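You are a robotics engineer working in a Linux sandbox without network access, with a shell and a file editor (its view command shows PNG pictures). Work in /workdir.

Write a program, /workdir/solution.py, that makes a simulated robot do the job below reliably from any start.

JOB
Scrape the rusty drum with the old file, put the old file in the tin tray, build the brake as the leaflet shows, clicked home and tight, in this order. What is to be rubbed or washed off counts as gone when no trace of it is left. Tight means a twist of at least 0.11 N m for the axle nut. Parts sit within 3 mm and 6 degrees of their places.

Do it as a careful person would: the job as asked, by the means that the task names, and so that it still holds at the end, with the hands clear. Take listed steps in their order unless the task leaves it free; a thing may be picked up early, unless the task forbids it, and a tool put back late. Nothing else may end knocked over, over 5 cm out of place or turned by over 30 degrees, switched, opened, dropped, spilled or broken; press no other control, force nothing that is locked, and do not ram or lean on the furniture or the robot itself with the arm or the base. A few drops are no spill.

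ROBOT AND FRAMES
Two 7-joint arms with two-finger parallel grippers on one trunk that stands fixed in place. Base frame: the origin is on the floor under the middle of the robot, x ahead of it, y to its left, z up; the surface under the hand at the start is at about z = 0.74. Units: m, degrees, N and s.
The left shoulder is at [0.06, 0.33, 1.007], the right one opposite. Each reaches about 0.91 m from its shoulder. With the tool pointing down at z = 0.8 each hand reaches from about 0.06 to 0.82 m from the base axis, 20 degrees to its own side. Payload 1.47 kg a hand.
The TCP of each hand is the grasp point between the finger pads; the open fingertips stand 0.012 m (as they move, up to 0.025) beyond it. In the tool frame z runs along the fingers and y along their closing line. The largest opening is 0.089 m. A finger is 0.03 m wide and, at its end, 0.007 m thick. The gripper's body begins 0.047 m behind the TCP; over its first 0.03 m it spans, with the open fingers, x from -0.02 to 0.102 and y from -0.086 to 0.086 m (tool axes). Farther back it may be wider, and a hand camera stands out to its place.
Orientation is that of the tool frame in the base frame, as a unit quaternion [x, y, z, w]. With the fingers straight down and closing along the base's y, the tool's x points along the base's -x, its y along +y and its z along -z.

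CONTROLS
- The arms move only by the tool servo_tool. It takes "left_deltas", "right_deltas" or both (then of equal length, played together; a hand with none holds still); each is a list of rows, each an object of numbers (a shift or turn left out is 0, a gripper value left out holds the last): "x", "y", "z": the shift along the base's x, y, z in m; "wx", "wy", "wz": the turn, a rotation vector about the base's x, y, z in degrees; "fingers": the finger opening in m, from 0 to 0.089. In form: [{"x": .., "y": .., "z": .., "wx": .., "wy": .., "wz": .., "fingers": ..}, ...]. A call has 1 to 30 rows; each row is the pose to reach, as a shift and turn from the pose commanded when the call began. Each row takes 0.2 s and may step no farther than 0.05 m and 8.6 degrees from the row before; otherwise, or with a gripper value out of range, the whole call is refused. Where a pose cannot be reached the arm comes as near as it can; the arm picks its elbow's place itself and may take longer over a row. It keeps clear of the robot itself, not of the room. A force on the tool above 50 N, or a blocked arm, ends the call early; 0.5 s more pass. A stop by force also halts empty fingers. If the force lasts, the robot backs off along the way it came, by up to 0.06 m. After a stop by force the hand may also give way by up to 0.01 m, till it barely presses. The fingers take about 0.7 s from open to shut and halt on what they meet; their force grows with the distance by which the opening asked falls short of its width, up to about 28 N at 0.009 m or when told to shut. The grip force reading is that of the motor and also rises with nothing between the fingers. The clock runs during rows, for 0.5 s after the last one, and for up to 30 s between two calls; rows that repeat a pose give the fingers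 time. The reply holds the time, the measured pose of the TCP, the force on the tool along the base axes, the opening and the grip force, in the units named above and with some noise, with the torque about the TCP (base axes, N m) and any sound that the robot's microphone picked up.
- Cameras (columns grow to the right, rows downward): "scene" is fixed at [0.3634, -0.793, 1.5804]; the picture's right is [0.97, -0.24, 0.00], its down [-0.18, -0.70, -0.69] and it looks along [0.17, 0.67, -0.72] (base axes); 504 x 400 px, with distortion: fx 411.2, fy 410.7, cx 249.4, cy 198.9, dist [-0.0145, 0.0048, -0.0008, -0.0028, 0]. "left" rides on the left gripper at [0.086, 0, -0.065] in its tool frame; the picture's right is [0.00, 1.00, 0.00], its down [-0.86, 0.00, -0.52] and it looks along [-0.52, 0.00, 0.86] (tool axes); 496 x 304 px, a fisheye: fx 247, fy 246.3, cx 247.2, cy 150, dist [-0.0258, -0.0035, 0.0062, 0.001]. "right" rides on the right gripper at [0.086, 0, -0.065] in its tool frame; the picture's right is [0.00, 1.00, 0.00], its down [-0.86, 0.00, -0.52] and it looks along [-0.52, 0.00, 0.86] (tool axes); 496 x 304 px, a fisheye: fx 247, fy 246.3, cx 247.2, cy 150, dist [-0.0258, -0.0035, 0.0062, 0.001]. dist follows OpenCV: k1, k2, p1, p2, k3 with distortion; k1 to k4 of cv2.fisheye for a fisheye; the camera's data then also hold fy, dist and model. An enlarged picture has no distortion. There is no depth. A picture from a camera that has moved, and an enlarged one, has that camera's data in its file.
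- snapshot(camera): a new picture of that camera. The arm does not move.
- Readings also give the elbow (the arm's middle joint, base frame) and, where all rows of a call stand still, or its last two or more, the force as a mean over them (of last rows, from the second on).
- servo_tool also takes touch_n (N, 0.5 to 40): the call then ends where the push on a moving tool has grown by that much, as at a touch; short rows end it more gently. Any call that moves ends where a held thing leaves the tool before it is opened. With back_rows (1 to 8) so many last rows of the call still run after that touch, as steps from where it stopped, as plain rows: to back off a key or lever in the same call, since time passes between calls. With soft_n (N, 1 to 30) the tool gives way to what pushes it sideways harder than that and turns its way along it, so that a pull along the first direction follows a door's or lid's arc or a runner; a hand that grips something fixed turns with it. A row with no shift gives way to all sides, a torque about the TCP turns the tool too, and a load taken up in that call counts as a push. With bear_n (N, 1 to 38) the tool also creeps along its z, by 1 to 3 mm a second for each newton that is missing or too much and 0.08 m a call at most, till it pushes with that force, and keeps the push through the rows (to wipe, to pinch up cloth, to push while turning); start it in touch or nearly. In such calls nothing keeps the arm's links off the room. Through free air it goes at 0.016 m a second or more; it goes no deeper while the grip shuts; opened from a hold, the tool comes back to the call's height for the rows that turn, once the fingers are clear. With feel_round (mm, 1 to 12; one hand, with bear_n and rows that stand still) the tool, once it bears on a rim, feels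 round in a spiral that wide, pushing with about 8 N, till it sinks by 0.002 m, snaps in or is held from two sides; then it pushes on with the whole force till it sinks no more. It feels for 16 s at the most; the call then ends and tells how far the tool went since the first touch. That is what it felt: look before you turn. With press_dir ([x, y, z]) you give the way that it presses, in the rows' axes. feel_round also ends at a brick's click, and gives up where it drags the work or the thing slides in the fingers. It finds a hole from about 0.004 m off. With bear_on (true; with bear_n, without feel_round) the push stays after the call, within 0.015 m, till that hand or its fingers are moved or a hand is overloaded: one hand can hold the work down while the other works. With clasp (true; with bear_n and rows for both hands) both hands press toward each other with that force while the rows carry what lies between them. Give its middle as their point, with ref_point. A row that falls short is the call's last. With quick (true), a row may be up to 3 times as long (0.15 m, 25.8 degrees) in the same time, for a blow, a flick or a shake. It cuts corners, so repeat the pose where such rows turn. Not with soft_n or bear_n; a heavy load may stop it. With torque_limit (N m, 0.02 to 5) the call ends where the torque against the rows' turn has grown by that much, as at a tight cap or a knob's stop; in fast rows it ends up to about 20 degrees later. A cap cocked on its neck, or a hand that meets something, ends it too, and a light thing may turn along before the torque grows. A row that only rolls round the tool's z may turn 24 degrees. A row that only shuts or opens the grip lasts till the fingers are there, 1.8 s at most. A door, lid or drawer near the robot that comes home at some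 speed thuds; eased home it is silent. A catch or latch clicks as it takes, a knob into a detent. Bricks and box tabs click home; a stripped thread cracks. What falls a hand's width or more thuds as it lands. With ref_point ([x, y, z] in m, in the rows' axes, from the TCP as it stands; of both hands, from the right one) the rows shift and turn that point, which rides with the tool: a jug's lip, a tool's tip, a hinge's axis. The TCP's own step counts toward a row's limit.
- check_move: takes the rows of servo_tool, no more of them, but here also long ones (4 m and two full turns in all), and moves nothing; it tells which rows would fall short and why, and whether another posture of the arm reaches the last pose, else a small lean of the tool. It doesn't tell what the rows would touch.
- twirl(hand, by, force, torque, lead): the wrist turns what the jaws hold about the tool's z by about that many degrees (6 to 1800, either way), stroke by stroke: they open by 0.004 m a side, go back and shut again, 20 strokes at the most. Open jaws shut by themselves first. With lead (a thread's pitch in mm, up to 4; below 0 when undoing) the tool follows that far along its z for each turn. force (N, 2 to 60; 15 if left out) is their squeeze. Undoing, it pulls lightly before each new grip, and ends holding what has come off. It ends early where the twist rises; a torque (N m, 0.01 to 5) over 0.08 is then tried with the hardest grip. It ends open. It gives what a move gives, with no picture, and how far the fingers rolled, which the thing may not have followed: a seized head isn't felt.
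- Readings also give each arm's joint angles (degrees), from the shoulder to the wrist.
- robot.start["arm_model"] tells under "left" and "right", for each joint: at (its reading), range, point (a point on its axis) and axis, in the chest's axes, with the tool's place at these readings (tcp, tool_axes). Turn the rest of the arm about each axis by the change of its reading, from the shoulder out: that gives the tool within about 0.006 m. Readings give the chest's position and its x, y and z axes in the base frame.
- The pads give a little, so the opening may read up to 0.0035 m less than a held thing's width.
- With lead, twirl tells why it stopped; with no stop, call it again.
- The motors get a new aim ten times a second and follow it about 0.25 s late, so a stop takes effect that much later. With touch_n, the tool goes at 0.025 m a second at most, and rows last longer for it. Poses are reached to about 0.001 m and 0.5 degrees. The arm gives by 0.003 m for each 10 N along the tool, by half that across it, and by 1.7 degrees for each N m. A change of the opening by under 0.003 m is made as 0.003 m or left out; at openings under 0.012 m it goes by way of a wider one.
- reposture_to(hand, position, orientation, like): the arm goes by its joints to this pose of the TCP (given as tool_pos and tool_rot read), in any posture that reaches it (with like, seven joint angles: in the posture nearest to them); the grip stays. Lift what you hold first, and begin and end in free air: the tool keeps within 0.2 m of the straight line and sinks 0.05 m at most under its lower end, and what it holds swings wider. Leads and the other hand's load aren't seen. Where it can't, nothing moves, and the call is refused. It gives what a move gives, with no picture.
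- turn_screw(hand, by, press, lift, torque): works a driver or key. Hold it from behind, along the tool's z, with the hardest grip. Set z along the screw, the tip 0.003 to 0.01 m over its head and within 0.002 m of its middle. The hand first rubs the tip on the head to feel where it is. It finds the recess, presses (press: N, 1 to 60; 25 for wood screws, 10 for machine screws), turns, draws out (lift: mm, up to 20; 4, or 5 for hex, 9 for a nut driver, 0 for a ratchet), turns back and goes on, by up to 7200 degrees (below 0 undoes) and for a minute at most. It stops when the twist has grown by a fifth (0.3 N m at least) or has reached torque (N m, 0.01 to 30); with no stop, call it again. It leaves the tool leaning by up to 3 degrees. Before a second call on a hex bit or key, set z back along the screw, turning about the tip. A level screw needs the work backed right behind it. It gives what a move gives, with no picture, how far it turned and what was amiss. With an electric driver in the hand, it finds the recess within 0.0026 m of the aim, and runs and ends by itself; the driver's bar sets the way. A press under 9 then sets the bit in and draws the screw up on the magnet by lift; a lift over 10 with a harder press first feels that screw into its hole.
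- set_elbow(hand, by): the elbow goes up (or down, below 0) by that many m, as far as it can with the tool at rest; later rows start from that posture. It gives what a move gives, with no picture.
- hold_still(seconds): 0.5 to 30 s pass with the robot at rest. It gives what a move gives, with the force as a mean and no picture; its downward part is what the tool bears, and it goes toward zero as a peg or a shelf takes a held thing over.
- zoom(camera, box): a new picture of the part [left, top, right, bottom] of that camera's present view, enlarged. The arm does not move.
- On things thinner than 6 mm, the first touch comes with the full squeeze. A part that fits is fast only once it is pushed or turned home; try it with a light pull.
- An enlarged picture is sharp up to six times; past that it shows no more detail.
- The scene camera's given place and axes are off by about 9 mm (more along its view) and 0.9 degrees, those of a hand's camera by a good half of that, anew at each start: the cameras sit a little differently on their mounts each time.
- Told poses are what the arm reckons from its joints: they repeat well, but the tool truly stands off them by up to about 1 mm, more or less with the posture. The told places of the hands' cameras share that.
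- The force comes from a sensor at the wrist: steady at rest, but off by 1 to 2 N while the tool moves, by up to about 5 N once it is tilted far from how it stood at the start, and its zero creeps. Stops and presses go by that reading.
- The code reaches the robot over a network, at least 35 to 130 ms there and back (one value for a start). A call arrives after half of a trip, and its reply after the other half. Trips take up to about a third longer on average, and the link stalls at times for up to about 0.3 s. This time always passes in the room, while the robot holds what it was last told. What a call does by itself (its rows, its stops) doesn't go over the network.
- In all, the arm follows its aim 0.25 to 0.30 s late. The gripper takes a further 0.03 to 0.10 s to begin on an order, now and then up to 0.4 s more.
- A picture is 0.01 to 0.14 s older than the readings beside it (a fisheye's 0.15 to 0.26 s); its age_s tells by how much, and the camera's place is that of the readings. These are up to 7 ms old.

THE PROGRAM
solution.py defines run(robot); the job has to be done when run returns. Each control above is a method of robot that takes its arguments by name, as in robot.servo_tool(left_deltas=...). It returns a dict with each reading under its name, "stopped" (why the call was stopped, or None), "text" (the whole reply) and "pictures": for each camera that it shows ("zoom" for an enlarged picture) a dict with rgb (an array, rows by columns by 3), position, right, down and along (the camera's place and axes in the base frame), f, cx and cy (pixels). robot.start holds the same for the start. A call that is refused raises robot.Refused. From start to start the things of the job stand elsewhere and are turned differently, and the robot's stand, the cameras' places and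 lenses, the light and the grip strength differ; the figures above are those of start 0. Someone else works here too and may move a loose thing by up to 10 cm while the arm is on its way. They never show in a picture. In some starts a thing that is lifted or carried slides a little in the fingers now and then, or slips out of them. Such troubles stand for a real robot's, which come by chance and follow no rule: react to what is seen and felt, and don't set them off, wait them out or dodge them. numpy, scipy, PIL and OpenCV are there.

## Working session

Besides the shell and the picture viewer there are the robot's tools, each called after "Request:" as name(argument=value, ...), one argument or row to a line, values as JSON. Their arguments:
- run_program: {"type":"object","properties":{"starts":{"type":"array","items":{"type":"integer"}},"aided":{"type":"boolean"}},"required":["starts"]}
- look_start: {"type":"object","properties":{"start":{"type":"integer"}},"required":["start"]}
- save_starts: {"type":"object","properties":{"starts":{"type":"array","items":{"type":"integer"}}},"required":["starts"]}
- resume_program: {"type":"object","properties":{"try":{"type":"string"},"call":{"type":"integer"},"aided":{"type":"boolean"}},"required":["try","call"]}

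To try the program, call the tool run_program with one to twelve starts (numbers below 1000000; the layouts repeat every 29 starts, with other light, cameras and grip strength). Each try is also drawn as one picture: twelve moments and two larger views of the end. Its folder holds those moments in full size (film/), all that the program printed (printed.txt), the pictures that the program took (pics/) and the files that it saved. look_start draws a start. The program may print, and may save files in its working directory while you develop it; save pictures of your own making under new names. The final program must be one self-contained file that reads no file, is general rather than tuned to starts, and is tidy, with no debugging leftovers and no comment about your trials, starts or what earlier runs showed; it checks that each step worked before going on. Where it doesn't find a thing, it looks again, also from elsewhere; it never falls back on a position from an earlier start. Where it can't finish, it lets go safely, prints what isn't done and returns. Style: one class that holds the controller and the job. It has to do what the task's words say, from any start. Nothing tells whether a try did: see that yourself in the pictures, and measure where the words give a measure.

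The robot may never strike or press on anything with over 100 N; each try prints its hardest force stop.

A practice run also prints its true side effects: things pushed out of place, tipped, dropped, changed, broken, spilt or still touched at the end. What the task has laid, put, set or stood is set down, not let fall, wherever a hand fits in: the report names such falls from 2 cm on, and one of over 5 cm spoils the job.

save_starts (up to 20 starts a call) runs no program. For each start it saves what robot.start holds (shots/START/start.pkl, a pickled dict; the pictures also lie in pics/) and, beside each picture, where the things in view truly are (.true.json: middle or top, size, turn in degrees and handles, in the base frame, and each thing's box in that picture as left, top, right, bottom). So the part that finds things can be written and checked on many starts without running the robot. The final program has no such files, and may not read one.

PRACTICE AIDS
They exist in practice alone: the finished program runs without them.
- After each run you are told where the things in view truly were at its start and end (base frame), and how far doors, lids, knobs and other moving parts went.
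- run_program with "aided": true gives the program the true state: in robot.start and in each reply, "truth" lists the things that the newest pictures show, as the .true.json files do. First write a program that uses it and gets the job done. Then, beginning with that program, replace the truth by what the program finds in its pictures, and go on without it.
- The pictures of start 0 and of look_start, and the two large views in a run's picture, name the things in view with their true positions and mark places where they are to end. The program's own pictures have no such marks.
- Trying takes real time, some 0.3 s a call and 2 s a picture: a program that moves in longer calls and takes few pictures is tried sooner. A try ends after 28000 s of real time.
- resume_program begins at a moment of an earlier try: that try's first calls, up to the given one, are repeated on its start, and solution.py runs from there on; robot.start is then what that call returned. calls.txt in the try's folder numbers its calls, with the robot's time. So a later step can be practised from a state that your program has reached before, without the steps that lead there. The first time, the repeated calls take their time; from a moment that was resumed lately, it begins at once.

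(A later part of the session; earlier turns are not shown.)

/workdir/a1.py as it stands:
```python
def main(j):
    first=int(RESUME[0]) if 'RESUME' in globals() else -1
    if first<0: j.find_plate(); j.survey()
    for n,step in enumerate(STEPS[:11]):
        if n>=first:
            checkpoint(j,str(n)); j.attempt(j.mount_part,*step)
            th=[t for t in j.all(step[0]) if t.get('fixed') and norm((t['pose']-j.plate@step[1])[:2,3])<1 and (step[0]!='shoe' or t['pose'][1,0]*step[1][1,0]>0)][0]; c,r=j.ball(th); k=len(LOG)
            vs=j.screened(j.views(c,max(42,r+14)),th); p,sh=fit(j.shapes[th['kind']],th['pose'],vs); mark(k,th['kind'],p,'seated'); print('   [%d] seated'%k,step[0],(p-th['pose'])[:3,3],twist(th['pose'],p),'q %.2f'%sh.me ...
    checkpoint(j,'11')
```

```bash
cd /workdir && cat src/55_survey.py src/58_grasping.py src/60_handling.py src/70_brake.py
```

```text
    # ------------------------------------------------------------ finding things

    def all(self, kind):
        return [thing for thing in self.things if thing["kind"] == kind]

    def forget(self, thing):
        self.things = [other for other in self.things if other is not thing]

    def missing(self):
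        return [kind for kind, (count, _) in STOCK.items() for _ in range(count - len(self.all(kind)))]

    def on_bench(self, x, y, height=0):
        """Pose at this place on the table, in the axes of the plate."""
        return self.plate @ shift(x, y, height - 60)

    def find_plate(self):
        """Finds the backing plate, and by it how the cameras truly sit and how the two arms agree."""
        shape, starts = self.shapes["plate"], [pinhole(self.lens[hand], self.tool(hand)) for hand in self.arm]
        places = grid(spaced(-200, 200, 4), spaced(-250, 250, 4), (-20, 0, 20))
        self.plate = search(shape, [shift(600, 0, self.table + 60)], places, starts, 6, 1)[0]
        self.things = [dict(kind="plate", pose=self.plate, fixed=True)]
        sheet = locate(self.shapes["leaflet"], self.on_bench(270, -30), starts, (100, 190), 18)[0]
        self.things.append(dict(kind="leaflet", pose=sheet))
        seen = {}
        for hand in self.arm:
            for count in (4, 6):
                views = self.views(self.plate[:3, 3] + 20 * Z, 115, count, hand=hand)
                self.mount[hand], seen[hand], borne = hand_eye(shape, self.plate, views, MOUNT)
                if borne > 0.7:
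                    break
            else:
                raise Trouble("the backing plate was not found")
        self.bias["right"] = (seen["left"] - seen["right"])[:3, 3]
        self.aim["right"] = self.tool("right")
        self.plate = frame(Z, seen["left"][:3, 0] + seen["right"][:3, 0], seen["left"][:3, 3])
        self.table, self.things[0]["pose"] = self.plate[2, 3] - 60, self.plate
        self.things.append(dict(kind="block", pose=self.on_bench(-196, -59), fixed=True))

    def find_big(self, views):
        """Finds the board, the leaflet, the drum and the tray, near their last places if they have any."""
        for kind, pose, spans, swing in (("board", self.on_bench(-20, 385), (12, 12), 2),
                                         ("leaflet", self.on_bench(270, -30), (100, 190), 18),
                                         ("drum", self.on_bench(50, -300, 73) @ turn(180 * X), (190, 190), 0),
                                         ("tray", self.on_bench(-160, -320) @ turn(90 * Z), (130, 170), 45)):
            shape, known = self.shapes[kind], self.all(kind)
            if known and known[0].get("fixed"):
                continue
            if known:
                pose = placed(known[0]["pose"], known[0]["pose"][:3, 3] + Z * (kind == "leaflet") * (pose - known[0]["pose"])[2, 3])
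            near = self.facing(views, dict(kind=kind, pose=pose), 0.3)[:6]
            found, borne = locate(shape, pose, near, (16, 16), 3 * bool(swing)) if known else (pose, 0)
            if borne < 0.55:
                found, borne = locate(shape, pose, near, spans, swing)
            if borne > 0.55 or not known and kind == "board":
                self.things = [thing for thing in self.things if thing["kind"] != kind]
                self.things.append(dict(kind=kind, pose=found, fixed=kind == "board"))
        self.board = self.all("board")[0]["pose"]

    def facing(self, views, thing, share):
        """Those views that show at least this share of a thing, nearest first."""
        skin = self.shapes[thing["kind"]]["skin"]
        points = apply(thing["pose"], skin[::len(skin) // 60 + 1])
        return sorted((view for view in views if in_sight(view, points).mean() > share),
                      key=lambda view: norm(view["pose"][:3, 3] - points.mean(0)))

    def examine(self, thing, span=8):
        """Looks closely at a thing that is thought to lie at about its pose; tells whether it is there."""
        centre, radius = self.ball(thing)
        views = self.screened(self.views(centre, max(42, radius + 14)), thing)
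        if len(views) < 2:
            return False
        pose, borne = recognise(thing["kind"], self.shapes[thing["kind"]], centre, views, span, thing["pose"])
        if borne > 0.62:
            thing["pose"] = pose
        return borne > 0.62

    def find_parts(self, views):
        """Guesses from colours where the missing things lie, and makes sure of each from close by."""
        axes = [np.arange(low, high, CELL) for low, high in BENCH.T]
        spots, size = apply(self.plate, grid(*axes, [0])), tuple(map(len, axes))
        on_plate, points = norm((spots - self.plate[:3, 3])[:, :2]) < 97, self.obstacles(*self.all("board"), *self.all("block"))
        spots[:, 2] = np.where(on_plate, self.plate[2, 3], self.ground(spots)) + 5
        fields = {}
        for where, level in ((~on_plate, 0), (on_plate, self.plate[2, 3] + 2)):
            for look, values in colour_map(spots[where], views, points[points[:, 2] > level]).items():
                fields.setdefault(look, np.zeros(size, np.float32)).ravel()[where] = values

        def cells(thing):
            return (apply(inv(self.plate) @ thing["pose"], self.shapes[thing["kind"]]["skin"])[:, :2] - BENCH[0])[:, ::-1] / CELL

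        free = np.ones(size, np.float32)
        for thing in self.all("tray") + self.all("leaflet"):
            cv2.fillConvexPoly(free, cv2.convexHull(cells(thing).astype(np.int32)), 0)
        for kind in self.missing():
            shape, untried = self.shapes[kind], free.copy()
            for _ in range(4):
                score, cell, pose = best_footprint(kind, shape, fields[STOCK[kind][1]] * untried)
                if score < 0.25:
                    break
                thing = dict(kind=kind, pose=placed(pose, spots[cell]) @ shift(-shape["middle"]))
                thing["pose"] = lifted(thing["pose"], spots[cell, 2] - 5 - self.span(thing)[0])
                untried *= 1 - stamp(cells(thing), size, 2)
                if self.examine(thing) and all(norm(self.ball(thing)[0] - self.ball(other)[0]) > 8 for other in self.things):
                    self.things.append(thing)
                    free *= 1 - stamp(cells(thing), size, 2)
                    break

    def survey(self):
        """Looks over the bench, forgets what is no longer in its place and finds what is missing."""
        for aside in ((0, 0), (-40, -90), (40, 90)):
            views = [view for tile in TILES for view in self.views(self.on_bench(*np.add(tile, aside))[:3, 3], 250, 2, 30)]
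            self.find_big(views)
            for thing in [thing for thing in self.things if thing["kind"] in STOCK and not thing.get("fixed")]:
                near = self.facing(self.screened(views, thing), thing, 0.7)[:3]
                pose, shares = fit(self.shapes[thing["kind"]], thing["pose"], near, (0.5, 0.5, 0.5, 1, 1, 1))
                if near and shares.mean() < 0.55:
                    self.forget(thing)
            self.find_parts(views)
            if not self.missing() and self.all("drum") and self.all("tray"):
                return
        raise Trouble("not found: " + ", ".join(self.missing() + [kind for kind in ("drum", "tray") if not self.all(kind)]))

    # ------------------------------------------------------------ choosing grasps

    def options(self, hand, kind, pose, points, spare):
        """For a part at this pose: each grasp's least cost, and a function that works a grasp out."""
        arm, grasps = self.arm[hand], self.grasps(kind)
        tools = (pose @ grasps["spins"])[None] @ grasps["tool"][:, None]
        points = points[norm(points - pose[:3, 3]) < 330]
        boxes = hand_boxes(opened(grasps["width"], spare))
        corners = corners_of(boxes).T
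        tips = (tools[..., :3, :3] @ corners[:, :8] + tools[..., :3, 3:]).swapaxes(-1, -2)
        fair = ((tips[..., 2] - self.ground(tips)).min(-1) > 1) & (angle(tools[..., :3, 2], -Z) < 66)
        fair &= (tools[..., 2, :3] @ corners).min(-1) + tools[..., 2, 3] > self.table + 1
        costs = np.where(fair, strain(arm, tools), np.inf)

        @cache
        def work_out(index):
            best = np.inf, None
            for spin in np.argsort(costs[index]):
                tool, cost = tools[index, spin], costs[index, spin]
                if cost >= best[0]:
                    break
                room = self.room(tool, boxes, points, 4, 3)
                cost += 0.12 * max(4 - room, 0) ** 2
                if room > 0.8 and cost < best[0] and np.isfinite(strain(arm, lifted(tool, 25))) \
                        and all(self.room(lifted(tool, h), boxes, points, 1) > 0.8 for h in (0, 8, 20, 40)) \
                        and posture(arm, tool) is not None:
                    best = cost, tool
            return best

        return costs.min(1), work_out

    def cheapest(self, kind, *ends, patience=600):
        """The grasp that suits all these options best: cost, index and a tool pose for each."""
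        own = self.grasps(kind)["cost"]
        least, best = own + sum(bound for bound, _ in ends), (np.inf, None, None)
        for index in np.argsort(least)[:patience]:
            if least[index] >= best[0] - 0.05:
                break
            cost, tools = own[index], []
            for _, work_out in ends:
                if cost < best[0]:
                    more, tool = work_out(index)
                    cost, tools = cost + more, tools + [tool]
            if cost < best[0]:
                best = cost, index, tools
        return best

    # ------------------------------------------------------------ handling parts

    def span(self, thing, pose=None):
        """Lowest and highest level of a thing."""
        heights = apply(thing["pose"] if pose is None else pose, self.shapes[thing["kind"]]["skin"])[:, 2]
        return heights.min(), heights.max()

    def holds(self, hand):
        thing = self.load[hand]
        return thing is not None and abs(self.width(hand) - thing["width"] + 0.5) < 3

    def close_on(self, hand, thing, index, tool):
        """Shuts the fingers on a thing that was planned to be taken with this grasp and tool pose."""
        grasps = self.grasps(thing["kind"])
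        self.fingers(hand, 0)
        off = apply(inv(self.tool(hand)), tool[:3, 3]) * [1, 0, 1]
        thing.update(held=shift(off) @ inv(grasps["tool"][index]), width=grasps["width"], grasp=index)
        self.load[hand] = thing

    def let_go(self, hand, spare=5):
        thing, self.load[hand] = self.load[hand], None
        thing["pose"] = self.tool(hand) @ thing["held"]
        self.fingers(hand, opened(thing["width"], spare))

    def pick(self, hand, thing, index, tool):
        """Takes a thing with this grasp; a last look from just above corrects the tool pose."""
        width = self.grasps(thing["kind"])["width"]
        height = max(18, self.span(thing)[1] + 8 - apply(tool, corners_of(hand_boxes(width)[:1]))[:, 2].min())
        self.park(OTHER[hand])
        self.fingers(hand, opened(width))
        self.travel(hand, lifted(tool, height))
        self.align(hand, lifted(tool, height))
        pose, borne = self.glance(hand, thing, ((2, 2, 0.3, 0.01, 0.01, 2), np.eye(4)))
        if borne is not None and borne < 0.5:
            self.forget(thing)
            raise Surprise("the " + thing["kind"] + " is not where it was")
        tool, thing["pose"] = shift(apply(pose @ inv(thing["pose"]), tool[:3, 3]) - tool[:3, 3]) @ tool, pose
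        self.move(hand, lifted(tool, height))
        self.move(hand, tool, touch_n=4)
        if norm((self.tool(hand) - tool)[:3, 3]) > 2:
            self.rise(hand, height + 10)
            raise Surprise("the fingers met something")
        self.close_on(hand, thing, index, tool)
        self.rise(hand, 30)
        self.check_hold(hand)

    def check_hold(self, hand):
        if not self.holds(hand):
            raise Surprise("the " + self.load[hand]["kind"] + " is not held")

    def check_load(self, hand):
        """Looks how the load truly sits between the fingers."""
        self.check_hold(hand)
        thing, tool = self.load[hand], self.tool(hand)
        thing["pose"] = tool @ thing["held"]
        pose, borne = self.glance(hand, thing, ((1.5, 0.4, 1, 0.5, 4, 0.5), tool))
        if borne is not None and borne > 0.55:
            thing["held"] = inv(self.tool(hand)) @ pose

    def set_down(self, hand, pose):
        """Puts the load down at this pose, or where it first touches."""
        thing = self.load[hand]
        self.travel(hand, lifted(pose @ inv(thing["held"]), 25))
        self.check_load(hand)
        self.move(hand, lifted(pose @ inv(thing["held"]), 8))
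        self.move(hand, lifted(pose @ inv(thing["held"]), -4), touch_n=2)
        self.let_go(hand, 9)
        self.rise(hand, 45)

    def meeting(self, tools):
        """Where in the air a part is best passed between hands that hold it with these grasps."""
        left, right = tools["left"][:3, 2], tools["right"][:3, 2]
        across = unit(right - left) if norm(right - left) > 0.1 else tools["left"][:3, 0]
        own = inv(frame(across, left + right + 0.01 * tools["left"][:3, 0]))
        poses = np.array([shift(x, y, self.table + 250) @ turn(yaw * Z) @ turn(tilt * Y) @ frame(Y, -Z) @ own
                          for x, y, yaw, tilt in grid((420, 500), (-60, 0, 60), (-40, -20, 0, 20, 40),
                                                      np.arange(-180, 180, 20))])
        cost = sum(strain(self.arm[hand], poses @ tool) for hand, tool in tools.items())
        for i in np.argsort(cost)[:12]:
            if np.isfinite(cost[i]) and all(posture(self.arm[hand], drawn_back(poses[i] @ tool, back)) is not None
                                            for hand, tool in tools.items() for back in (0, 60)):
                return cost[i], poses[i]
        return np.inf, None

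    def ranked(self, kind, end, count=60):
        """The best grasps under these options, as (cost, index, tool pose)."""
        own, (bound, work_out), found = self.grasps(kind)["cost"], end, []
        for index in np.argsort(own + bound)[:min(6 * count, np.isfinite(bound).sum())]:
            cost, tool = work_out(index)
            if tool is not None:
                found.append((cost + own[index], index, tool))
        return sorted(found, key=lambda option: option[0])[:count]

    def passing(self, kind, giver, gives, takes):
        """The cheapest pair of ranked grasps that lets the giver pass a part to the other hand."""
        grasps, best = self.grasps(kind), (np.inf, None, None, None)
        wide = opened(grasps["width"])
        for give, take in sorted(((g, t) for g in gives for t in takes), key=lambda p: p[0][0] + p[1][0]):
            cost = give[0] + take[0]
            if cost + 2.5 > best[0]:
                break
            a, b = grasps["tool"][give[1]], grasps["tool"][take[1]]
            if all(hands_apart(drawn_back(a, out_a), wide, drawn_back(b, out_b), wide) > 4
                   for out_a, out_b in ((0, 0), (0, 20), (20, 0), (0, 50), (50, 0))):
                more, pose = self.meeting({giver: a, OTHER[giver]: b})
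                if cost + more < best[0]:
                    best = cost + more, give, take, pose
        return best

    def hand_over(self, giver, index, pose):
        """Passes the giver's load, held at this pose, to the other hand, which takes it with this grasp."""
        taker, thing = OTHER[giver], self.load[giver]
        grasps = self.grasps(thing["kind"])
        tool = pose @ grasps["tool"][index]
        self.travel(giver, pose @ inv(thing["held"]))
        self.check_load(giver)
        self.align(giver, pose @ inv(thing["held"]))
        self.fingers(taker, opened(grasps["width"]))
        self.travel(taker, drawn_back(tool, 130))
        self.align(taker, drawn_back(tool, 30))
        self.move(taker, tool, touch_n=3)
        self.load[giver], width = None, thing["width"]
        self.close_on(taker, thing, index, tool)
        self.fingers(giver, opened(width))
        self.follow({giver: between(self.aim[giver], drawn_back(self.aim[giver], 110), 20)})
        self.park(giver)
        self.check_hold(taker)

    def stages(self, thing):
        """Ways to set a part down for a new grip: cost, pose at which it is let go, pose in which it comes to rest."""
        tilt, kind = angle(thing["pose"][:3, 2], Z), thing["kind"]
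        ways = [(0, 0, 0)]
        if tilt > 45:
            ways = [(12, tilt, tilt)] if kind == "spring" else \
                [(0, 0, 0), (0.6, 20, 0), (0.6, -20, 0), (7, 90, 90), (7.5, 105, 90), (12, tilt, tilt)]
            ways += [(1.5, 40, 0), (1.5, -40, 0)] * (kind in ("bearing", "retainer", "nut"))
        spots = self.plate[:3, 3] + grid(np.arange(-200, 151, 10), np.arange(125, 481, 10), [0])
        spots[:, 2] = self.ground(spots)
        shoulder, others = self.arm["left"]["shoulder"], KDTree(self.obstacles(thing)[::2, :2])
        awkward = ((norm((spots - shoulder)[:, :2]) - 510) / 90) ** 2
        inward = heading(shoulder - spots.mean(0))
        for cost, release, rest in ways:
            for yaw in (0, 60, -60) if kind != "shoe" else range(0, 360, 45):
                poses = [turn((inward + yaw) * Z) @ turn(a * Y) for a in (release, rest)]
                skins = [apply(pose, self.shapes[kind]["skin"]) for pose in poses]
                bases = [np.r_[skin[:, :2].mean(0), skin[:, 2].min()] for skin in skins]
                footprint = np.unique(np.round((skins[1] - bases[1])[:, :2] / 8), axis=0) * 8
                free = others.query(spots[:, None, :2] + footprint, distance_upper_bound=60)[0].min(1).clip(1, 60)
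                rating = np.where(free > 11, awkward + 40 / free, np.inf)
                if np.isfinite(rating.min()):
                    yield (cost + 0.3 * rating.min(),
                           *(shift(spots[rating.argmin()] - base) @ pose for base, pose in zip(bases, poses)))

    def fetch(self, kind, goal):
        """Gets a loose part into a hand with a grip that suits the goal; gives the hand and the part's pose there."""
        grasps = self.grasps(kind)
        for _ in range(4):
            plans = [plan for thing in self.all(kind) if not thing.get("fixed") for plan in self.plans(thing, goal)]
            cost, thing, hand, index, tool, then = min(plans, key=lambda plan: plan[0], default=(np.inf, *[None] * 5))
            if not np.isfinite(cost):
                raise Trouble("there is no way to take the " + kind)
            self.pick(hand, thing, index, tool)
            if "release" in then:
                self.set_down(hand, then["release"] @ inv(grasps["tool"][index]))
                thing["pose"] = then["rest"]
                if not self.examine(thing, 12):
                    self.forget(thing)
                    raise Surprise("the " + kind + " did not stay where it was put")
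                continue
            if "meeting" in then:
                self.hand_over(hand, then["index"], then["meeting"])
                hand, index = OTHER[hand], then["index"]
            return hand, then["place"] @ inv(grasps["tool"][index])
        raise Trouble("the " + kind + " could not be turned the right way")

    def plans(self, thing, goal):
        """Ways to get a part to its goal: cost, the part, first hand, grasp and tool pose, and what comes then."""
        kind, points = thing["kind"], self.obstacles(thing)
        takes = {hand: self.options(hand, kind, thing["pose"], points, 9) for hand in self.arm}
        puts = {hand: self.options(hand, kind, goal, points, 5) for hand in self.arm}
        best = np.inf
        for hand in self.arm:
            cost, index, tools = self.cheapest(kind, takes[hand], puts[hand])
            if index is not None:
                best = min(best, cost)
                yield cost, thing, hand, index, tools[0], dict(place=tools[1])
        for extra, release, rest in sorted(self.stages(thing), key=lambda stage: stage[0]):
            if extra + 3.5 > best:
                break
            after = min(self.cheapest(kind, self.options(hand, kind, rest, points, 9), puts[hand])[0] for hand in self.arm)
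            for hand in self.arm:
                cost, index, tools = self.cheapest(kind, takes[hand], self.options(hand, kind, release, points, 5))
                if index is not None:
                    best = min(best, cost := 0.3 * cost + extra + 1.5 + min(after, 25))
                    yield cost, thing, hand, index, tools[0], dict(release=tools[1], rest=rest)
        for hand in self.arm if best > 9 else ():
            cost, give, take, pose = self.passing(kind, hand, self.ranked(kind, takes[hand]), self.ranked(kind, puts[OTHER[hand]]))
            if pose is not None:
                yield cost + 2, thing, hand, give[1], give[2], dict(meeting=pose, index=take[1], place=take[2])

    # ------------------------------------------------------------ building the brake

    def seat(self, hand, goal, height, push):
        """Brings the load down onto its place from this height and presses it home."""
        thing = self.load[hand]
        self.travel(hand, lifted(goal @ inv(thing["held"]), height + 8))
        self.check_load(hand)
        tool = goal @ inv(thing["held"])
        self.align(hand, lifted(tool, height))
        self.rest()
        free = self.force(hand)

        def short():
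            return (self.tool(hand) - tool)[2, 3]

        self.move(hand, lifted(tool, -3), touch_n=3)
        if short() > 2:
            self.press(hand, 6)
        if short() > 2:
            self.press(hand, 10, 0.4, feel_round=3)
        self.press(hand, push)
        self.unload(hand, free)
        self.let_go(hand)
        self.rise(hand, max(height, 30) + 10)

    def mount_part(self, kind, place, height, push):
        hand, goal = self.fetch(kind, self.plate @ place)
        thing = self.load[hand]
        self.seat(hand, goal, height, push)
        thing.update(pose=goal, fixed=True)

    def recover(self):
        """Empties the hands after a surprise and looks at everything anew."""
        for hand, thing in self.load.items():
            if thing is not None:
                self.load[hand] = None
                self.forget(thing)
                self.fingers(hand, opened(self.width(hand)))
            self.aim[hand] = self.tool(hand)
            if self.above(self.aim[hand], self.bulk(hand)) < 120:
                self.rise(hand, 50)
        self.survey()

    def attempt(self, step, *arguments):
        """Does a step, and after a surprise does it again."""
        for _ in range(5):
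            try:
                return step(*arguments)
            except Surprise as surprise:
                print("Looking again:", surprise)
                self.recover()
        raise Trouble("it went wrong too often")
```

```bash
cd /workdir && cat src/30_vision.py tools/harness.py tools/build.sh tools/resume.py tools/show.py
```

```text
# ---------------------------------------------------------------- pictures
# A view is a dict: "rgb", "pose" (of the camera: x right, y down, z along), "f" and "c" (pixels).

FREE, LEVEL, STANDING = (3, 3, 3, 10, 10, 10), (3, 3, 3, 1e-3, 1e-3, 10), (3, 3, 1e-3, 1e-3, 1e-3, 10)
CELL = 2
MOUNT_SPREAD = np.array([4, 4, 6, 0.6, 0.6, 0.6, 20, 20, 10, 0.2, 0.2, 10])


def project(view, points):
    q = (points - view["pose"][:3, 3]) @ view["pose"][:3, :3]
    return q[..., :2] / np.maximum(q[..., 2:], 1) * view["f"] + view["c"]


def sample(image, pixels):
    """Bilinear look-up at any array of pixel places; zero outside the image."""
    flat = np.asarray(pixels, np.float32).reshape(-1, 2)
    padded = np.zeros((-(-len(flat) // 2048) * 2048, 2), np.float32)
    padded[:len(flat)] = flat
    values = cv2.remap(image, padded.reshape(-1, 2048, 2), None, cv2.INTER_LINEAR)
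    return values.reshape(len(padded), -1)[:len(flat)].reshape(*np.shape(pixels)[:-1], -1)


def traced(view, edges):
    """Pixel places and pixel normals of edge samples."""
    pixels = project(view, edges[..., :3])
    tangent = unit(project(view, edges[..., :3] + 0.1 * edges[..., 3:]) - pixels)
    return pixels, tangent[..., ::-1] * [1, -1]


def carried(pose, edges):
    return np.hstack([apply(pose, edges[:, :3]), edges[:, 3:] @ pose[:3, :3].T])


def nearest_edges(view, edges, reach):
    """For each edge sample the best picture edge within reach pixels: place, normal, weight."""
    if "root" not in view:
        view["root"] = np.sqrt(view["rgb"].astype(np.float32) + 4)
    pixels, normal = traced(view, edges)
    across = np.arange(-np.ceil(reach) - 1.5, np.ceil(reach) + 1.6, 0.5)
    spots = pixels[:, None] + normal[:, None] * across[:, None]
    aside = normal[:, None, ::-1] * [1.5, -1.5]
    profile = sum(sample(view["root"], spots + k * aside) for k in (-1, 0, 1)) / 3
    slope, across = norm(profile[:, 4:] - profile[:, :-4]), across[3:-3]
    before, here, after = slope[:, :-2], slope[:, 1:-1], slope[:, 2:]
    peaks = (here >= before) * (here >= after) * here
    best = np.arange(len(edges)), np.argmax(np.sqrt(peaks) * np.exp(-0.6 * (across / reach) ** 2), 1)
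    bend = np.minimum(before[best] - 2 * here[best] + after[best], -1e-6)
    offset = across[best[1]] + 0.25 * np.clip((before[best] - after[best]) / bend, -1, 1)
    within = ((pixels > reach + 4) & (pixels < np.array(view["rgb"].shape[1::-1]) - reach - 4)).all(1)
    return pixels + normal * offset[:, None], normal, within * np.clip(peaks[best] / 0.8, 0, 1)


def settle(model, guess, spread, reaches):
    """Least-squares fit of numbers to picture edges.

    model(numbers) gives (view, edges) pairs; spread tells how far from zero each number may be.
    """
    numbers, spread = np.array(guess, float), np.array(spread, float)
    for reach in reaches:
        pairs = model(numbers)
        scale = [view["f"] / norm(edges[:, :3].mean(0) - view["pose"][:3, 3]) for view, edges in pairs]
        spans = [max(1.5, reach * s) for s in scale]
        found = [nearest_edges(view, edges, span) for (view, edges), span in zip(pairs, spans)]

        def misses(pairs):
            return np.concatenate([((project(view, edges[:, :3]) - pixels) * normal).sum(1)
                                   for (view, edges), (pixels, normal, _) in zip(pairs, found)])

        miss = misses(pairs)
        slopes = np.stack([(misses(model(numbers + 1e-3 * e)) - miss) / 1e-3 for e in np.eye(len(numbers))], 1)
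        trust = np.concatenate([weight for _, _, weight in found])
        width = 0.35 * np.repeat(spans, [len(edges) for _, edges in pairs])
        step = np.zeros(len(numbers))
        for _ in range(5):
            weighted = slopes.T * (trust / (1 + ((miss + slopes @ step) / width) ** 2) ** 2 / width ** 2 / 8)
            step = -np.linalg.solve(weighted @ slopes + np.diag(spread ** -2),
                                    weighted @ miss + numbers / spread ** 2)
        numbers += step
    return numbers


def in_sight(view, points):
    """Which points lie in the picture, clear of the fingers and of what screens them."""
    eye, pixels = view["pose"][:3, 3], project(view, points)
    seen = ((pixels > 3) & (pixels < np.array(view["rgb"].shape[1::-1]) - 4)).all(1)
    own = apply(inv(view["tool"]), eye)
    along = (view["fingers"] - own) / (apply(inv(view["tool"]), points[seen]) - own + 1e-9)[:, None, None]
    seen[seen] = ~(along.min(2).max(-1) < np.minimum(along.max(2).min(-1), 1)).any(1)
    for shape, pose in view.get("screens", []):
        if seen.any():
            seen[seen] = ~hidden(shape, apply(inv(pose), points[seen]), apply(inv(pose), eye))
    return seen


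def showing(shape, pose, view):
    """The shape's edge samples (in its own axes) that the view can show."""
    edges = outline(shape, apply(inv(pose), view["pose"][:3, 3]))
    return edges[in_sight(view, apply(pose, edges[:, :3]))]


def support(view, edges):
    """For each edge sample, from 0 to 1, how well the view bears it out."""
    near = max(0.8, 0.3 * view["f"] / norm(edges[:, :3].mean(0) - view["pose"][:3, 3]))
    pixels, _, weight = nearest_edges(view, edges, 2 * near)
    return weight * np.exp(-0.5 * (norm(pixels - project(view, edges[:, :3])) / near) ** 2)


def fit(shape, pose, views, spread=FREE, play=0.6, reaches=((1.6, 1.0), (0.6, 0.35, 0.2))):
    """The pose near the given one at which the shape's edges lie on those of the views, and their support.

    Each view may be off sideways by about play.
    """
    def model(numbers):
        own = nudged(pose, numbers)
        return [(view, carried(shift(view["pose"][:3, :2] @ off) @ own, edges))
                for view, off, edges in zip(views, numbers[6:].reshape(-1, 2), shown) if len(edges) > 5]

    numbers, aside = np.zeros(6), grid(*[np.linspace(-4, 4, 13) * play] * 2)
    for view in views:
        axes = view["pose"][:3, :2]
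        numbers = np.r_[numbers, (search(shape, [pose], aside @ axes.T, [view], 0.8, 1)[0] - pose)[:3, 3] @ axes]
    for group in reaches:
        shown = [showing(shape, nudged(pose, numbers), view) for view in views]
        if not model(numbers):
            return pose, np.zeros(1)
        numbers = settle(model, numbers, np.r_[spread, [play] * 2 * len(views)], group)
    return nudged(pose, numbers), np.concatenate([support(*pair) for pair in model(numbers)])


def edge_field(view, depth, slack):
    """How well an edge of each of eight directions is borne out within slack mm: a small view with that as picture."""
    scale = min(1, 2.2 * depth / (slack * view["f"]))
    key = "field", round(np.log(scale) * 4)
    if key not in view:
        root = cv2.resize(np.sqrt(view["rgb"].astype(np.float32) + 4), None, None, scale, scale, cv2.INTER_AREA)
        root = cv2.GaussianBlur(root, (0, 0), 0.7)
        dx, dy = cv2.Sobel(root, -1, 1, 0) / 8, cv2.Sobel(root, -1, 0, 1) / 8
        slopes = np.stack([norm(dx * c + dy * s) for c, s, _ in compass(np.arange(8) * 22.5)], -1)
        clear = np.maximum(slopes - np.roll(slopes, 4, -1), 0).astype(np.float32)
        clear = cv2.dilate(clear / (clear + 0.22), np.ones((3, 3)))
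        field = cv2.GaussianBlur(clear, (0, 0), 0.8) - 0.5 * cv2.GaussianBlur(clear, (0, 0), 7) - 0.22
        view[key] = dict(view, rgb=np.pad(field, ((1, 1), (1, 1), (0, 0)), constant_values=-0.1),
                         f=view["f"] * scale, c=(view["c"] + 0.5) * scale + 0.5)
    return view[key]


def search(shape, poses, shifts, views, slack, count, shown=None):
    """The poses, each with its best shift, whose edges agree best with the views."""
    found = []
    for pose in poses:
        total = np.zeros(len(shifts))
        for view in views:
            edges = carried(pose, outline(shape, apply(inv(pose), view["pose"][:3, 3])) if shown is None else shown)
            small = edge_field(view, norm((pose - view["pose"])[:3, 3]), slack)
            way = np.round(heading(traced(small, edges)[1]) / 22.5).astype(int) % 8
            col, row = np.moveaxis(project(small, edges[:, :3] + shifts[:, None]) + 0.5, -1, 0).astype(int)
            rows, cols, _ = small["rgb"].shape
            total += small["rgb"][np.clip(row, 0, rows - 1), np.clip(col, 0, cols - 1), way].sum(1)
        found.append((total.max(), shift(shifts[total.argmax()]) @ pose))
    return [pose for _, pose in sorted(found, key=lambda option: -option[0])[:count]]


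def pinhole(lens, tool):
    """A hand's fisheye picture as a view."""
    inner = np.array([[lens["f"], 0, lens["cx"]], [0, lens["fy"], lens["cy"]], [0, 0, 1]])
    outer = np.array([[260.0, 0, 400], [0, 260, 220], [0, 0, 1]])
    maps = cv2.fisheye.initUndistortRectifyMap(inner, np.array(lens["dist"], float), np.eye(3), outer, (800, 440), cv2.CV_32FC1)
    return dict(rgb=cv2.remap(lens["rgb"], *maps, cv2.INTER_LINEAR), pose=tool @ MOUNT, f=outer[0, 0], c=outer[:2, 2],
                tool=tool, fingers=hand_boxes(WIDE)[:8])


def hand_eye(shape, pose, views, mount):
    """The camera's true mount, the shape's pose and its support, from one hand's views of it from several sides."""
    marks = shape["edges"][::4, :3]

    def posed(numbers):
        return [dict(view, pose=view["tool"] @ nudged(mount, numbers)) for view in views], nudged(pose, numbers[6:])

    def misses(numbers):
        looks, own = posed(numbers)
        off = [apply(inv(view["pose"]) @ own, marks) - points for view, points in zip(looks, seen)]
        return np.r_[np.ravel(off), numbers / MOUNT_SPREAD]

    def model(numbers):
        looks, own = posed(numbers)
        return [(view, carried(own, edges)) for view, edges in zip(looks, shown)]

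    numbers = np.zeros(12)
    for span in (30, 12, 6):
        (looks, own), seen = posed(numbers), []
        for view in looks:
            steps = np.linspace(-span, span, 25)
            near = search(shape, [own], grid(steps, steps, 0.6 * steps[::4]), [view], 1 + span / 8, 1)[0]
            near = search(shape, [near @ turn(a * Z) for a in steps], grid(*[(-1, 0, 1)] * 3), [view], 1.5, 1)[0]
            seen.append(apply(inv(view["pose"]) @ fit(shape, near, [view], (5, 5, 5, 1, 1, 2), 0.01)[0], marks))
        numbers = least_squares(misses, numbers, loss="soft_l1", f_scale=0.3).x
    looks, own = posed(numbers)
    shown = [showing(shape, own, view) for view in looks]
    numbers = settle(model, numbers, MOUNT_SPREAD, (1.0, 0.7, 0.5, 0.35))
    return nudged(mount, numbers), nudged(pose, numbers[6:]), np.mean([support(*pair).mean() for pair in model(numbers)])


def attitudes(kind):
    """A coarse set of the ways in which a thing can lie, and how far apart they are in slope, roll and yaw."""
    if kind in ("cylinder", "spring", "shoe", "file"):
        yaws, steps, slopes, rolls = dict(
            cylinder=(180, (25, 36, 18), (0, 25, -25), range(0, 360, 36)),
            spring=(180, (8, 60, 6), (0, 8, -8), (0, 90, 180, 270)),
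            shoe=(360, (8, 14, 8), (0, 8, -8), (0, 14, -14, 90, -90)),
            file=(360, (30, 4, 4), (0,), (0, 4, -4)))[kind]
        angles = grid(np.arange(0, yaws, steps[2]), slopes, rolls)
    else:
        steps, tilts = (20, 20, 50), range(0, 181 if kind in ("cap", "nut") else 91, 18)
        angles = [(yaw, 0, tilt) for tilt in tilts
                  for yaw in np.linspace(0, 360, 1 + int(19 * np.sin(np.radians(tilt))), endpoint=False)]
    return [turn(yaw * Z) @ turn(slope * X) @ turn(roll * Y) @ turn(spin * Z) for yaw, slope, roll in angles
            for spin in ((0, 30) if kind == "nut" else (0,))], np.array(steps)


def sharpen(shape, poses, steps, views, slack):
    """The best of some coarse poses, made exact, and its support; steps tells how far off their turn may be."""
    middle, free = shape["middle"], np.any(steps[:2])
    for share in (0.4, 0.15):
        slack = max(0.8, 0.6 * slack)
        spins, near = np.unique(grid(*[(-share, 0, share)] * 3) * steps, axis=0), np.arange(-2, 3) * slack
        poses = [search(shape, [pose @ turn(spin, middle) for spin in spins], grid(near, near, near if free else [0]),
                        views, slack, 1)[0] for pose in poses]
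    pose, shares = max((fit(shape, pose, views, FREE if free else STANDING) for pose in poses),
                       key=lambda found: (found[1] - 0.4).sum())
    if free and abs(pose[2, 2]) > 0.97:
        level = frame(pose[2, 2] * Z, pose[:3, 0], apply(pose, middle)) @ shift(-middle)
        level, borne = fit(shape, level, views, LEVEL)
        if borne.mean() > shares.mean() - 0.07:
            return level, borne.mean()
    return pose, shares.mean()


def recognise(kind, shape, centre, views, span=8, like=None):
    """The pose and support of a thing whose middle is within span of the centre, and whose turn is like this."""
    poses, steps = attitudes(kind)
    if like is not None:
        poses = [pose for pose in poses if angle(pose[:3, 1], like[:3, 1]) < 17 or kind not in ("shoe", "file")]
    slack = np.clip(shape["radius"] / 11, 1.3, 4)
    reach = spaced(-span, span, 1.3 * slack)
    poses = [found for side in (-1, 0, 1) for found in search(
        shape, [placed(pose, centre) @ shift(-shape["middle"]) for pose in poses if round(0.7 * pose[2, 2]) == side],
        grid(reach, reach, reach[1:-1]), views, slack, 3 - abs(side))]
    return sharpen(shape, poses, steps, views, slack)


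def locate(shape, pose, views, spans, swing):
    """The pose and support of a big thing that stands level, within these spans (x, y) and swing of this pose."""
    slack = np.clip(max(spans) / 15, 2, 6)
    yaws, places = np.unique(spaced(-swing, swing, 0.6 * slack)), grid(*(spaced(-s, s, slack) for s in spans), [0])
    return sharpen(shape, search(shape, [pose @ turn(yaw * Z) for yaw in yaws], places, views, slack, 3),
                   np.array([0, 0, 0.7 * slack * bool(swing)]), views, slack)


def tints(view):
    """Redness, yellowness and brightness of each pixel (as logarithms) against its wide surroundings."""
    if "tints" not in view:
        red, green, blue = np.moveaxis(np.log(cv2.GaussianBlur(view["rgb"].astype(np.float32), (0, 0), 0.8) + 6), -1, 0)
        tint = np.dstack([red - green, (red + green) / 2 - blue, green])
        usual = median_filter(cv2.resize(tint, (62, 62), interpolation=cv2.INTER_AREA), (17, 17, 1), mode="reflect")
        view["tints"] = tint - cv2.resize(usual, tint.shape[1::-1])
    return view["tints"]


def ramp(values, low, high):
    return np.clip((values - low) / (high - low), 0, 1)


def stamp(pixels, size, radius):
    """A mask of this size with a dot at each of the pixel places."""
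    mask = np.zeros(np.add(size, 2), np.uint8)
    col, row = np.clip(np.round(pixels) + 1, 0, np.add(size[::-1], 1)).astype(int).T
    mask[row, col] = 1
    return cv2.dilate(mask[1:-1, 1:-1], cv2.getStructuringElement(cv2.MORPH_ELLIPSE, (2 * radius + 1,) * 2))


def colour_map(spots, views, screens):
    """How much each spot looks, from all sides, like something odd, green, red, dark or grey."""
    total, count = 0, 0
    for view in views:
        pixels, (red, yellow, bright) = project(view, spots), np.moveaxis(tints(view), -1, 0)
        looks = np.dstack([ramp(norm(np.dstack([red / 0.06, yellow / 0.12, np.minimum(bright, 0) / 0.45])), 0.7, 1.7),
                           ramp(-red, 0.2, 0.4), ramp(red, 0.1, 0.3), ramp(-bright, 0.35, 0.8), ramp(-yellow, 0.1, 0.25)])
        covered = sample(stamp(project(view, screens), red.shape, 5), pixels)
        seen = in_sight(view, spots)[:, None] & (covered == 0)
        total, count = total + seen * np.hstack([sample(looks[..., :4], pixels), sample(looks[..., 4], pixels)]), count + seen
    return dict(zip(("odd", "green", "red", "dark", "grey"), (total / (count + 0.3)).T))


def best_footprint(kind, shape, field):
    """Where on a map with cells of CELL mm the thing's footprint fits best: score, cell and turn."""
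    poses = [pose for pose in attitudes(kind)[0] if abs(pose[2, 1]) < 0.01 and pose[2, 2] > -0.4
             and (pose[2, 2] > 0.9999) != (kind == "cylinder")]
    half, best = int(shape["radius"] / CELL) + 8, (-np.inf, None, None)
    for pose in poses:
        cells = apply(pose, shape["skin"] - shape["middle"])[:, 1::-1] / CELL + half
        inner = cv2.erode(stamp(cells, (2 * half + 1,) * 2, 1), np.ones((2, 2)))
        outer = stamp(cells, inner.shape, 5) - stamp(cells, inner.shape, 2)
        score = cv2.filter2D(field, -1, inner / inner.sum() - 0.7 * outer / outer.sum(), borderType=cv2.BORDER_CONSTANT)
        if score.max() > best[0]:
            best = score.max(), score.argmax(), pose
    return best


# ================= DEV HARNESS (not part of the final program) =================
import pickle, traceback, time
np.set_printoptions(precision=1, suppress=True, linewidth=190)
ARM0 = {'left': {'at': [86.88, -32.02, -47.3, 107.95, -23.08, 94.51, -137.68], 'range': [[-175.0, 175.0], [-116.0, 118.0], [-175.0, 175.0], [-3.0, 181.0], [-175.0, 175.0], [-95.0, 178.0], [-175.0, 175.0]], 'point': [[0.06, 0.33, 0.0], [0.06, 0.33, 0.0], [0.0516, 0.4851, 0.2484], [0.0917, 0.4571, 0.2673], [0.3602, 0.2534, 0.3661], [0.3602, 0.2534, 0.3661], [0.4166, 0.2022, 0.2692]], 'axis': [[0.0, 0.0, -1.0], [0.9985, 0.0543, 0.0], [0.0288, -0.5294, -0.8479], [0.6432, 0.6591, -0.3897], [-0.7368, 0.6713, -0.0808], [0.6734, 0.7392, 0.0011], [-0.0024, 0.0007, 1.0]], 'tcp': [0.417, 0.2021, 0.1194], 'tool_axes': [[-1.0, 0.0003, -0.0024], [0.0003, 1.0, -0.0007], [0.0024, -0.0007, -1.0]]}, 'right': {'at': [56.77, -24.31, -19.02, 109.67, -7.73, 93.42, -141.1], 'range': [[-175.0, 175.0], [-116.0, 118.0], [-175.0, 175.0], [-3.0, 181.0], [-175.0, 175.0], [-95.0, 178.0], [-175.0, 175.0]], 'point': [[0.06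, -0.33, 0.0], [0.06, -0.33, 0.0], [-0.0061, -0.4309, 0.267], [0.033, -0.4024, 0.2874], [0.3021, -0.1989, 0.3846], [0.3021, -0.1989, 0.3846], [0.3613, -0.1512, 0.2876]], 'axis': [[0.0, 0.0, 1.0], [-0.8364, 0.548, 0.0], [-0.2257, -0.3444, 0.9113], [-0.6281, 0.7665, 0.1342], [0.7772, 0.6264, 0.0598], [-0.6275, 0.7786, -0.0001], [0.0001, 0.0, -1.0]], 'tcp': [0.3614, -0.1512, 0.1378], 'tool_axes': [[-1.0, 0.0005, -0.0001], [0.0005, 1.0, 0.0], [0.0001, 0.0, -1.0]]}}
LOG = []; TRUTH = {}


class Proxy:
    def __init__(s, robot):
        s.r = robot; s.Refused = robot.Refused; s.start = dict(robot.start); s.n = 0; s.truth = robot.start.get('truth')
        s.start.setdefault('arm_model', ARM0)
        if 'left' not in s.start.get('pictures', {}):
            lens = dict(f=247.0, fy=246.3, cx=247.2, cy=150.0, rgb=np.zeros((304, 496, 3), np.uint8), dist=[-0.0258, -0.0035, 0.0062, 0.001], model='fisheye')
            s.start['pictures'] = dict(left=lens, right=lens)
        if 'left_tool_pos' not in s.start:
            s.start.update({k: v for k, v in robot.hold_still(seconds=0.5).items() if k != 'pictures'})

    def __getattr__(s, name):
        def call(**kw):
            s.n += 1
            try: r = getattr(s.r, name)(**kw)
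            except s.Refused as e:
                print('   #%d REFUSED %s: %s' % (s.n, name, e), flush=True); raise
            s.truth = r.get('truth') or s.truth
            for t in r.get('truth') or []: TRUTH[t['name'], tuple(t.get('centre', t.get('top')))] = t
            if name not in ('zoom', 'snapshot'):
                t = [l[:170] for l in r['text'].split('\n') if l and not l.startswith(('left_', 'right_', 'chest', 'time', 'left joints', 'right joints', 'truth'))]
                t = [l for l in t if 'changed by as much as was asked' not in l and not l.startswith('stops so far') and 'mean' not in l[:40]]
                if t: print('   #%d %s:' % (s.n, name[:5]), ' | '.join(t), flush=True)
            return r
        return call


def keep(j, view, tag, **more):
    LOG.append(dict(view={k: view[k] for k in ('rgb', 'pose', 'f', 'c', 'hand', 'tool', 'fingers')}, tag=tag, n=j.robot.n, tools={h: j.tool(h) for h in j.arm}, widths={h: j.width(h) for h in j.arm}, **more)); return view


def say(j, h, tag, goal=None):
    t = j.tool(h)
    print('#%d t%.0f %s %s' % (j.robot.n, j.state['time'], tag, h), *([t[:3, 3]] if goal is None else ('off', (t - goal)[:3, 3], twist(goal, t))), 'F', j.force(h), 'w %.1f' % j.width(h), flush=True)


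def tap(name, after):
    old = getattr(BrakeJob, name)
    def new(j, *a, **k):
        first = len(LOG); r = old(j, *a, **k); after(j, r, first, *a, **k); return r
    setattr(BrakeJob, name, new)


def mark(first, kind, pose, tag):
    for e in LOG[first:]: e['over'] = [(kind, pose)]; e['tag'] = tag + ' ' + kind


def _glance(j, r, first, hand, th, *a, **k):
    mark(first, th['kind'], r[0], 'held' if th is j.load[hand] else 'glance'); R = j.tool(hand)[:3, :3] if th is j.load[hand] else np.eye(3)
    print('   [%d] %s' % (first, LOG[-1]['tag']), (apply(r[0], j.shapes[th['kind']]['middle']) - j.ball(th)[0]) @ R, twist(th['pose'], r[0]) @ R, 'q', r[1] and round(r[1], 2), flush=True)


def _examine(j, r, first, th, *a, **k):
    mark(first, th['kind'], th['pose'], 'exam')
    if not r or VERBOSE: print('   [%d] examine' % first, th['kind'], r, j.ball(th)[0], 'tilt %.0f' % angle(th['pose'][:3, 2], Z), flush=True)


VERBOSE = False; CHECK = {}; WATCH = []
tap('picture', lambda j, r, first, *a, **k: keep(j, r, 'view')); tap('glance', _glance); tap('examine', _examine)
tap('survey', lambda j, r, first: print('#%d t%.0f surveyed' % (j.robot.n, j.state['time']), flush=True))
tap('pick', lambda j, r, first, h, th, i, tool: say(j, h, 'picked %s lean %.0f' % (th['kind'], angle(tool[:3, 2], -Z))))
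tap('set_down', lambda j, r, first, h, pose: say(j, h, 'set down'))
tap('hand_over', lambda j, r, first, h, *a: say(j, OTHER[h], 'taken over'))
tap('press', lambda j, r, first, h, f, *a, **k: WATCH and say(j, h, '  press %g %s' % (f, k or ''), WATCH[0] @ inv(j.load[h]['held']) if j.load[h] else None))
tap('unload', lambda j, r, first, h, f: WATCH and say(j, h, '  unloaded', WATCH[0] @ inv(j.load[h]['held']) if j.load[h] else None))
tap('move', lambda j, r, first, h, *a, **k: WATCH and 'touch_n' in k and say(j, h, '  touch', WATCH[0] @ inv(j.load[h]['held']) if j.load[h] else None))
_seat = BrakeJob.seat
def seat_(j, h, goal, *a):
    WATCH[:] = [goal]
    try: return _seat(j, h, goal, *a)
    finally: WATCH.clear()
BrakeJob.seat = seat_
FIELDS = ('things', 'plate', 'board', 'table', 'mount', 'bias')


def checkpoint(j, name):
    CHECK[name] = (j.robot.n, pickle.dumps({k: getattr(j, k) for k in FIELDS})); print('== CHECKPOINT', name, 'call', j.robot.n, 't%.0f' % j.state['time'], flush=True)


def run(robot):
    j = BrakeJob(Proxy(robot))
    if 'RESUME' in globals():
        j.robot.n = RESUME[1]; vars(j).update(pickle.loads(bytes.fromhex(RESUME[2]))); j.aim = {h: j.tool(h) for h in j.arm}
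    try: main(j)
    except Exception: traceback.print_exc()
    finally: pickle.dump(dict(log=LOG, things=j.things, mount=j.mount, plate=j.plate, check=CHECK, truth=list(TRUTH.values())), open('log.pkl', 'wb'))
#!/bin/bash
# build.sh [dev script]: concatenates src into solution.py (with the dev harness if a script is given)
cd /workdir
if [ -n "$1" ]; then cat src/[0-8]*.py tools/harness.py $1 > solution.py; else cat src/[0-9]*.py > solution.py; fi
python3 -m py_compile solution.py && wc -l solution.py
"resume.py RUN_startS checkpoint script.py: builds solution.py that goes on from that checkpoint"
import sys, pickle, subprocess
d=pickle.load(open(f'/workdir/runs/{sys.argv[1]}/log.pkl','rb')); n,b=d['check'][sys.argv[2]]
open('/tmp/s.py','w').write('RESUME=(%r,%d,%r)\n'%(sys.argv[2],n,b.hex())+open(sys.argv[3]).read())
subprocess.run(['/workdir/tools/build.sh','/tmp/s.py']); print('call',n)
"show.py RUN idx,idx.. [cols] [scale]: logged views"
exec(open('/workdir/tools/dev.py').read())
d=load(sys.argv[1]); L=d['log']
if len(sys.argv)<3:
    for i,e in enumerate(L): print(i,e['tag'],e['n'],end='; ')
    sys.exit()
idx=[int(a) for a in sys.argv[2].split(',')] if '-' not in sys.argv[2] else range(int(sys.argv[2].split('-')[0]),int(sys.argv[2].split('-')[1])+1)
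cols=int(sys.argv[3]) if len(sys.argv)>3 else 3; sc=float(sys.argv[4]) if len(sys.argv)>4 else 1
S=make_shapes(); ims=[]
for i in idx:
    e=L[i]; a=overlay(e['view'],[(S[k],p) for k,p in e.get('over',[])] if len(sys.argv)>5 else [],sc)
    cv2.putText(a,'%d %s'%(i,e['tag']),(4,14),0,0.5,(0,255,255),1); ims.append(a)
h=max(a.shape[0] for a in ims); w=max(a.shape[1] for a in ims); out=np.zeros((h*-(-len(ims)//cols),w*cols,3),np.uint8)
for k,a in enumerate(ims): out[k//cols*h:k//cols*h+a.shape[0],k%cols*w:k%cols*w+a.shape[1]]=a
cv2.imwrite('/workdir/view/a.png',out); print(out.shape)
```

```bash
cd /workdir && tools/build.sh a1.py
```

```text
1606 solution.py
```

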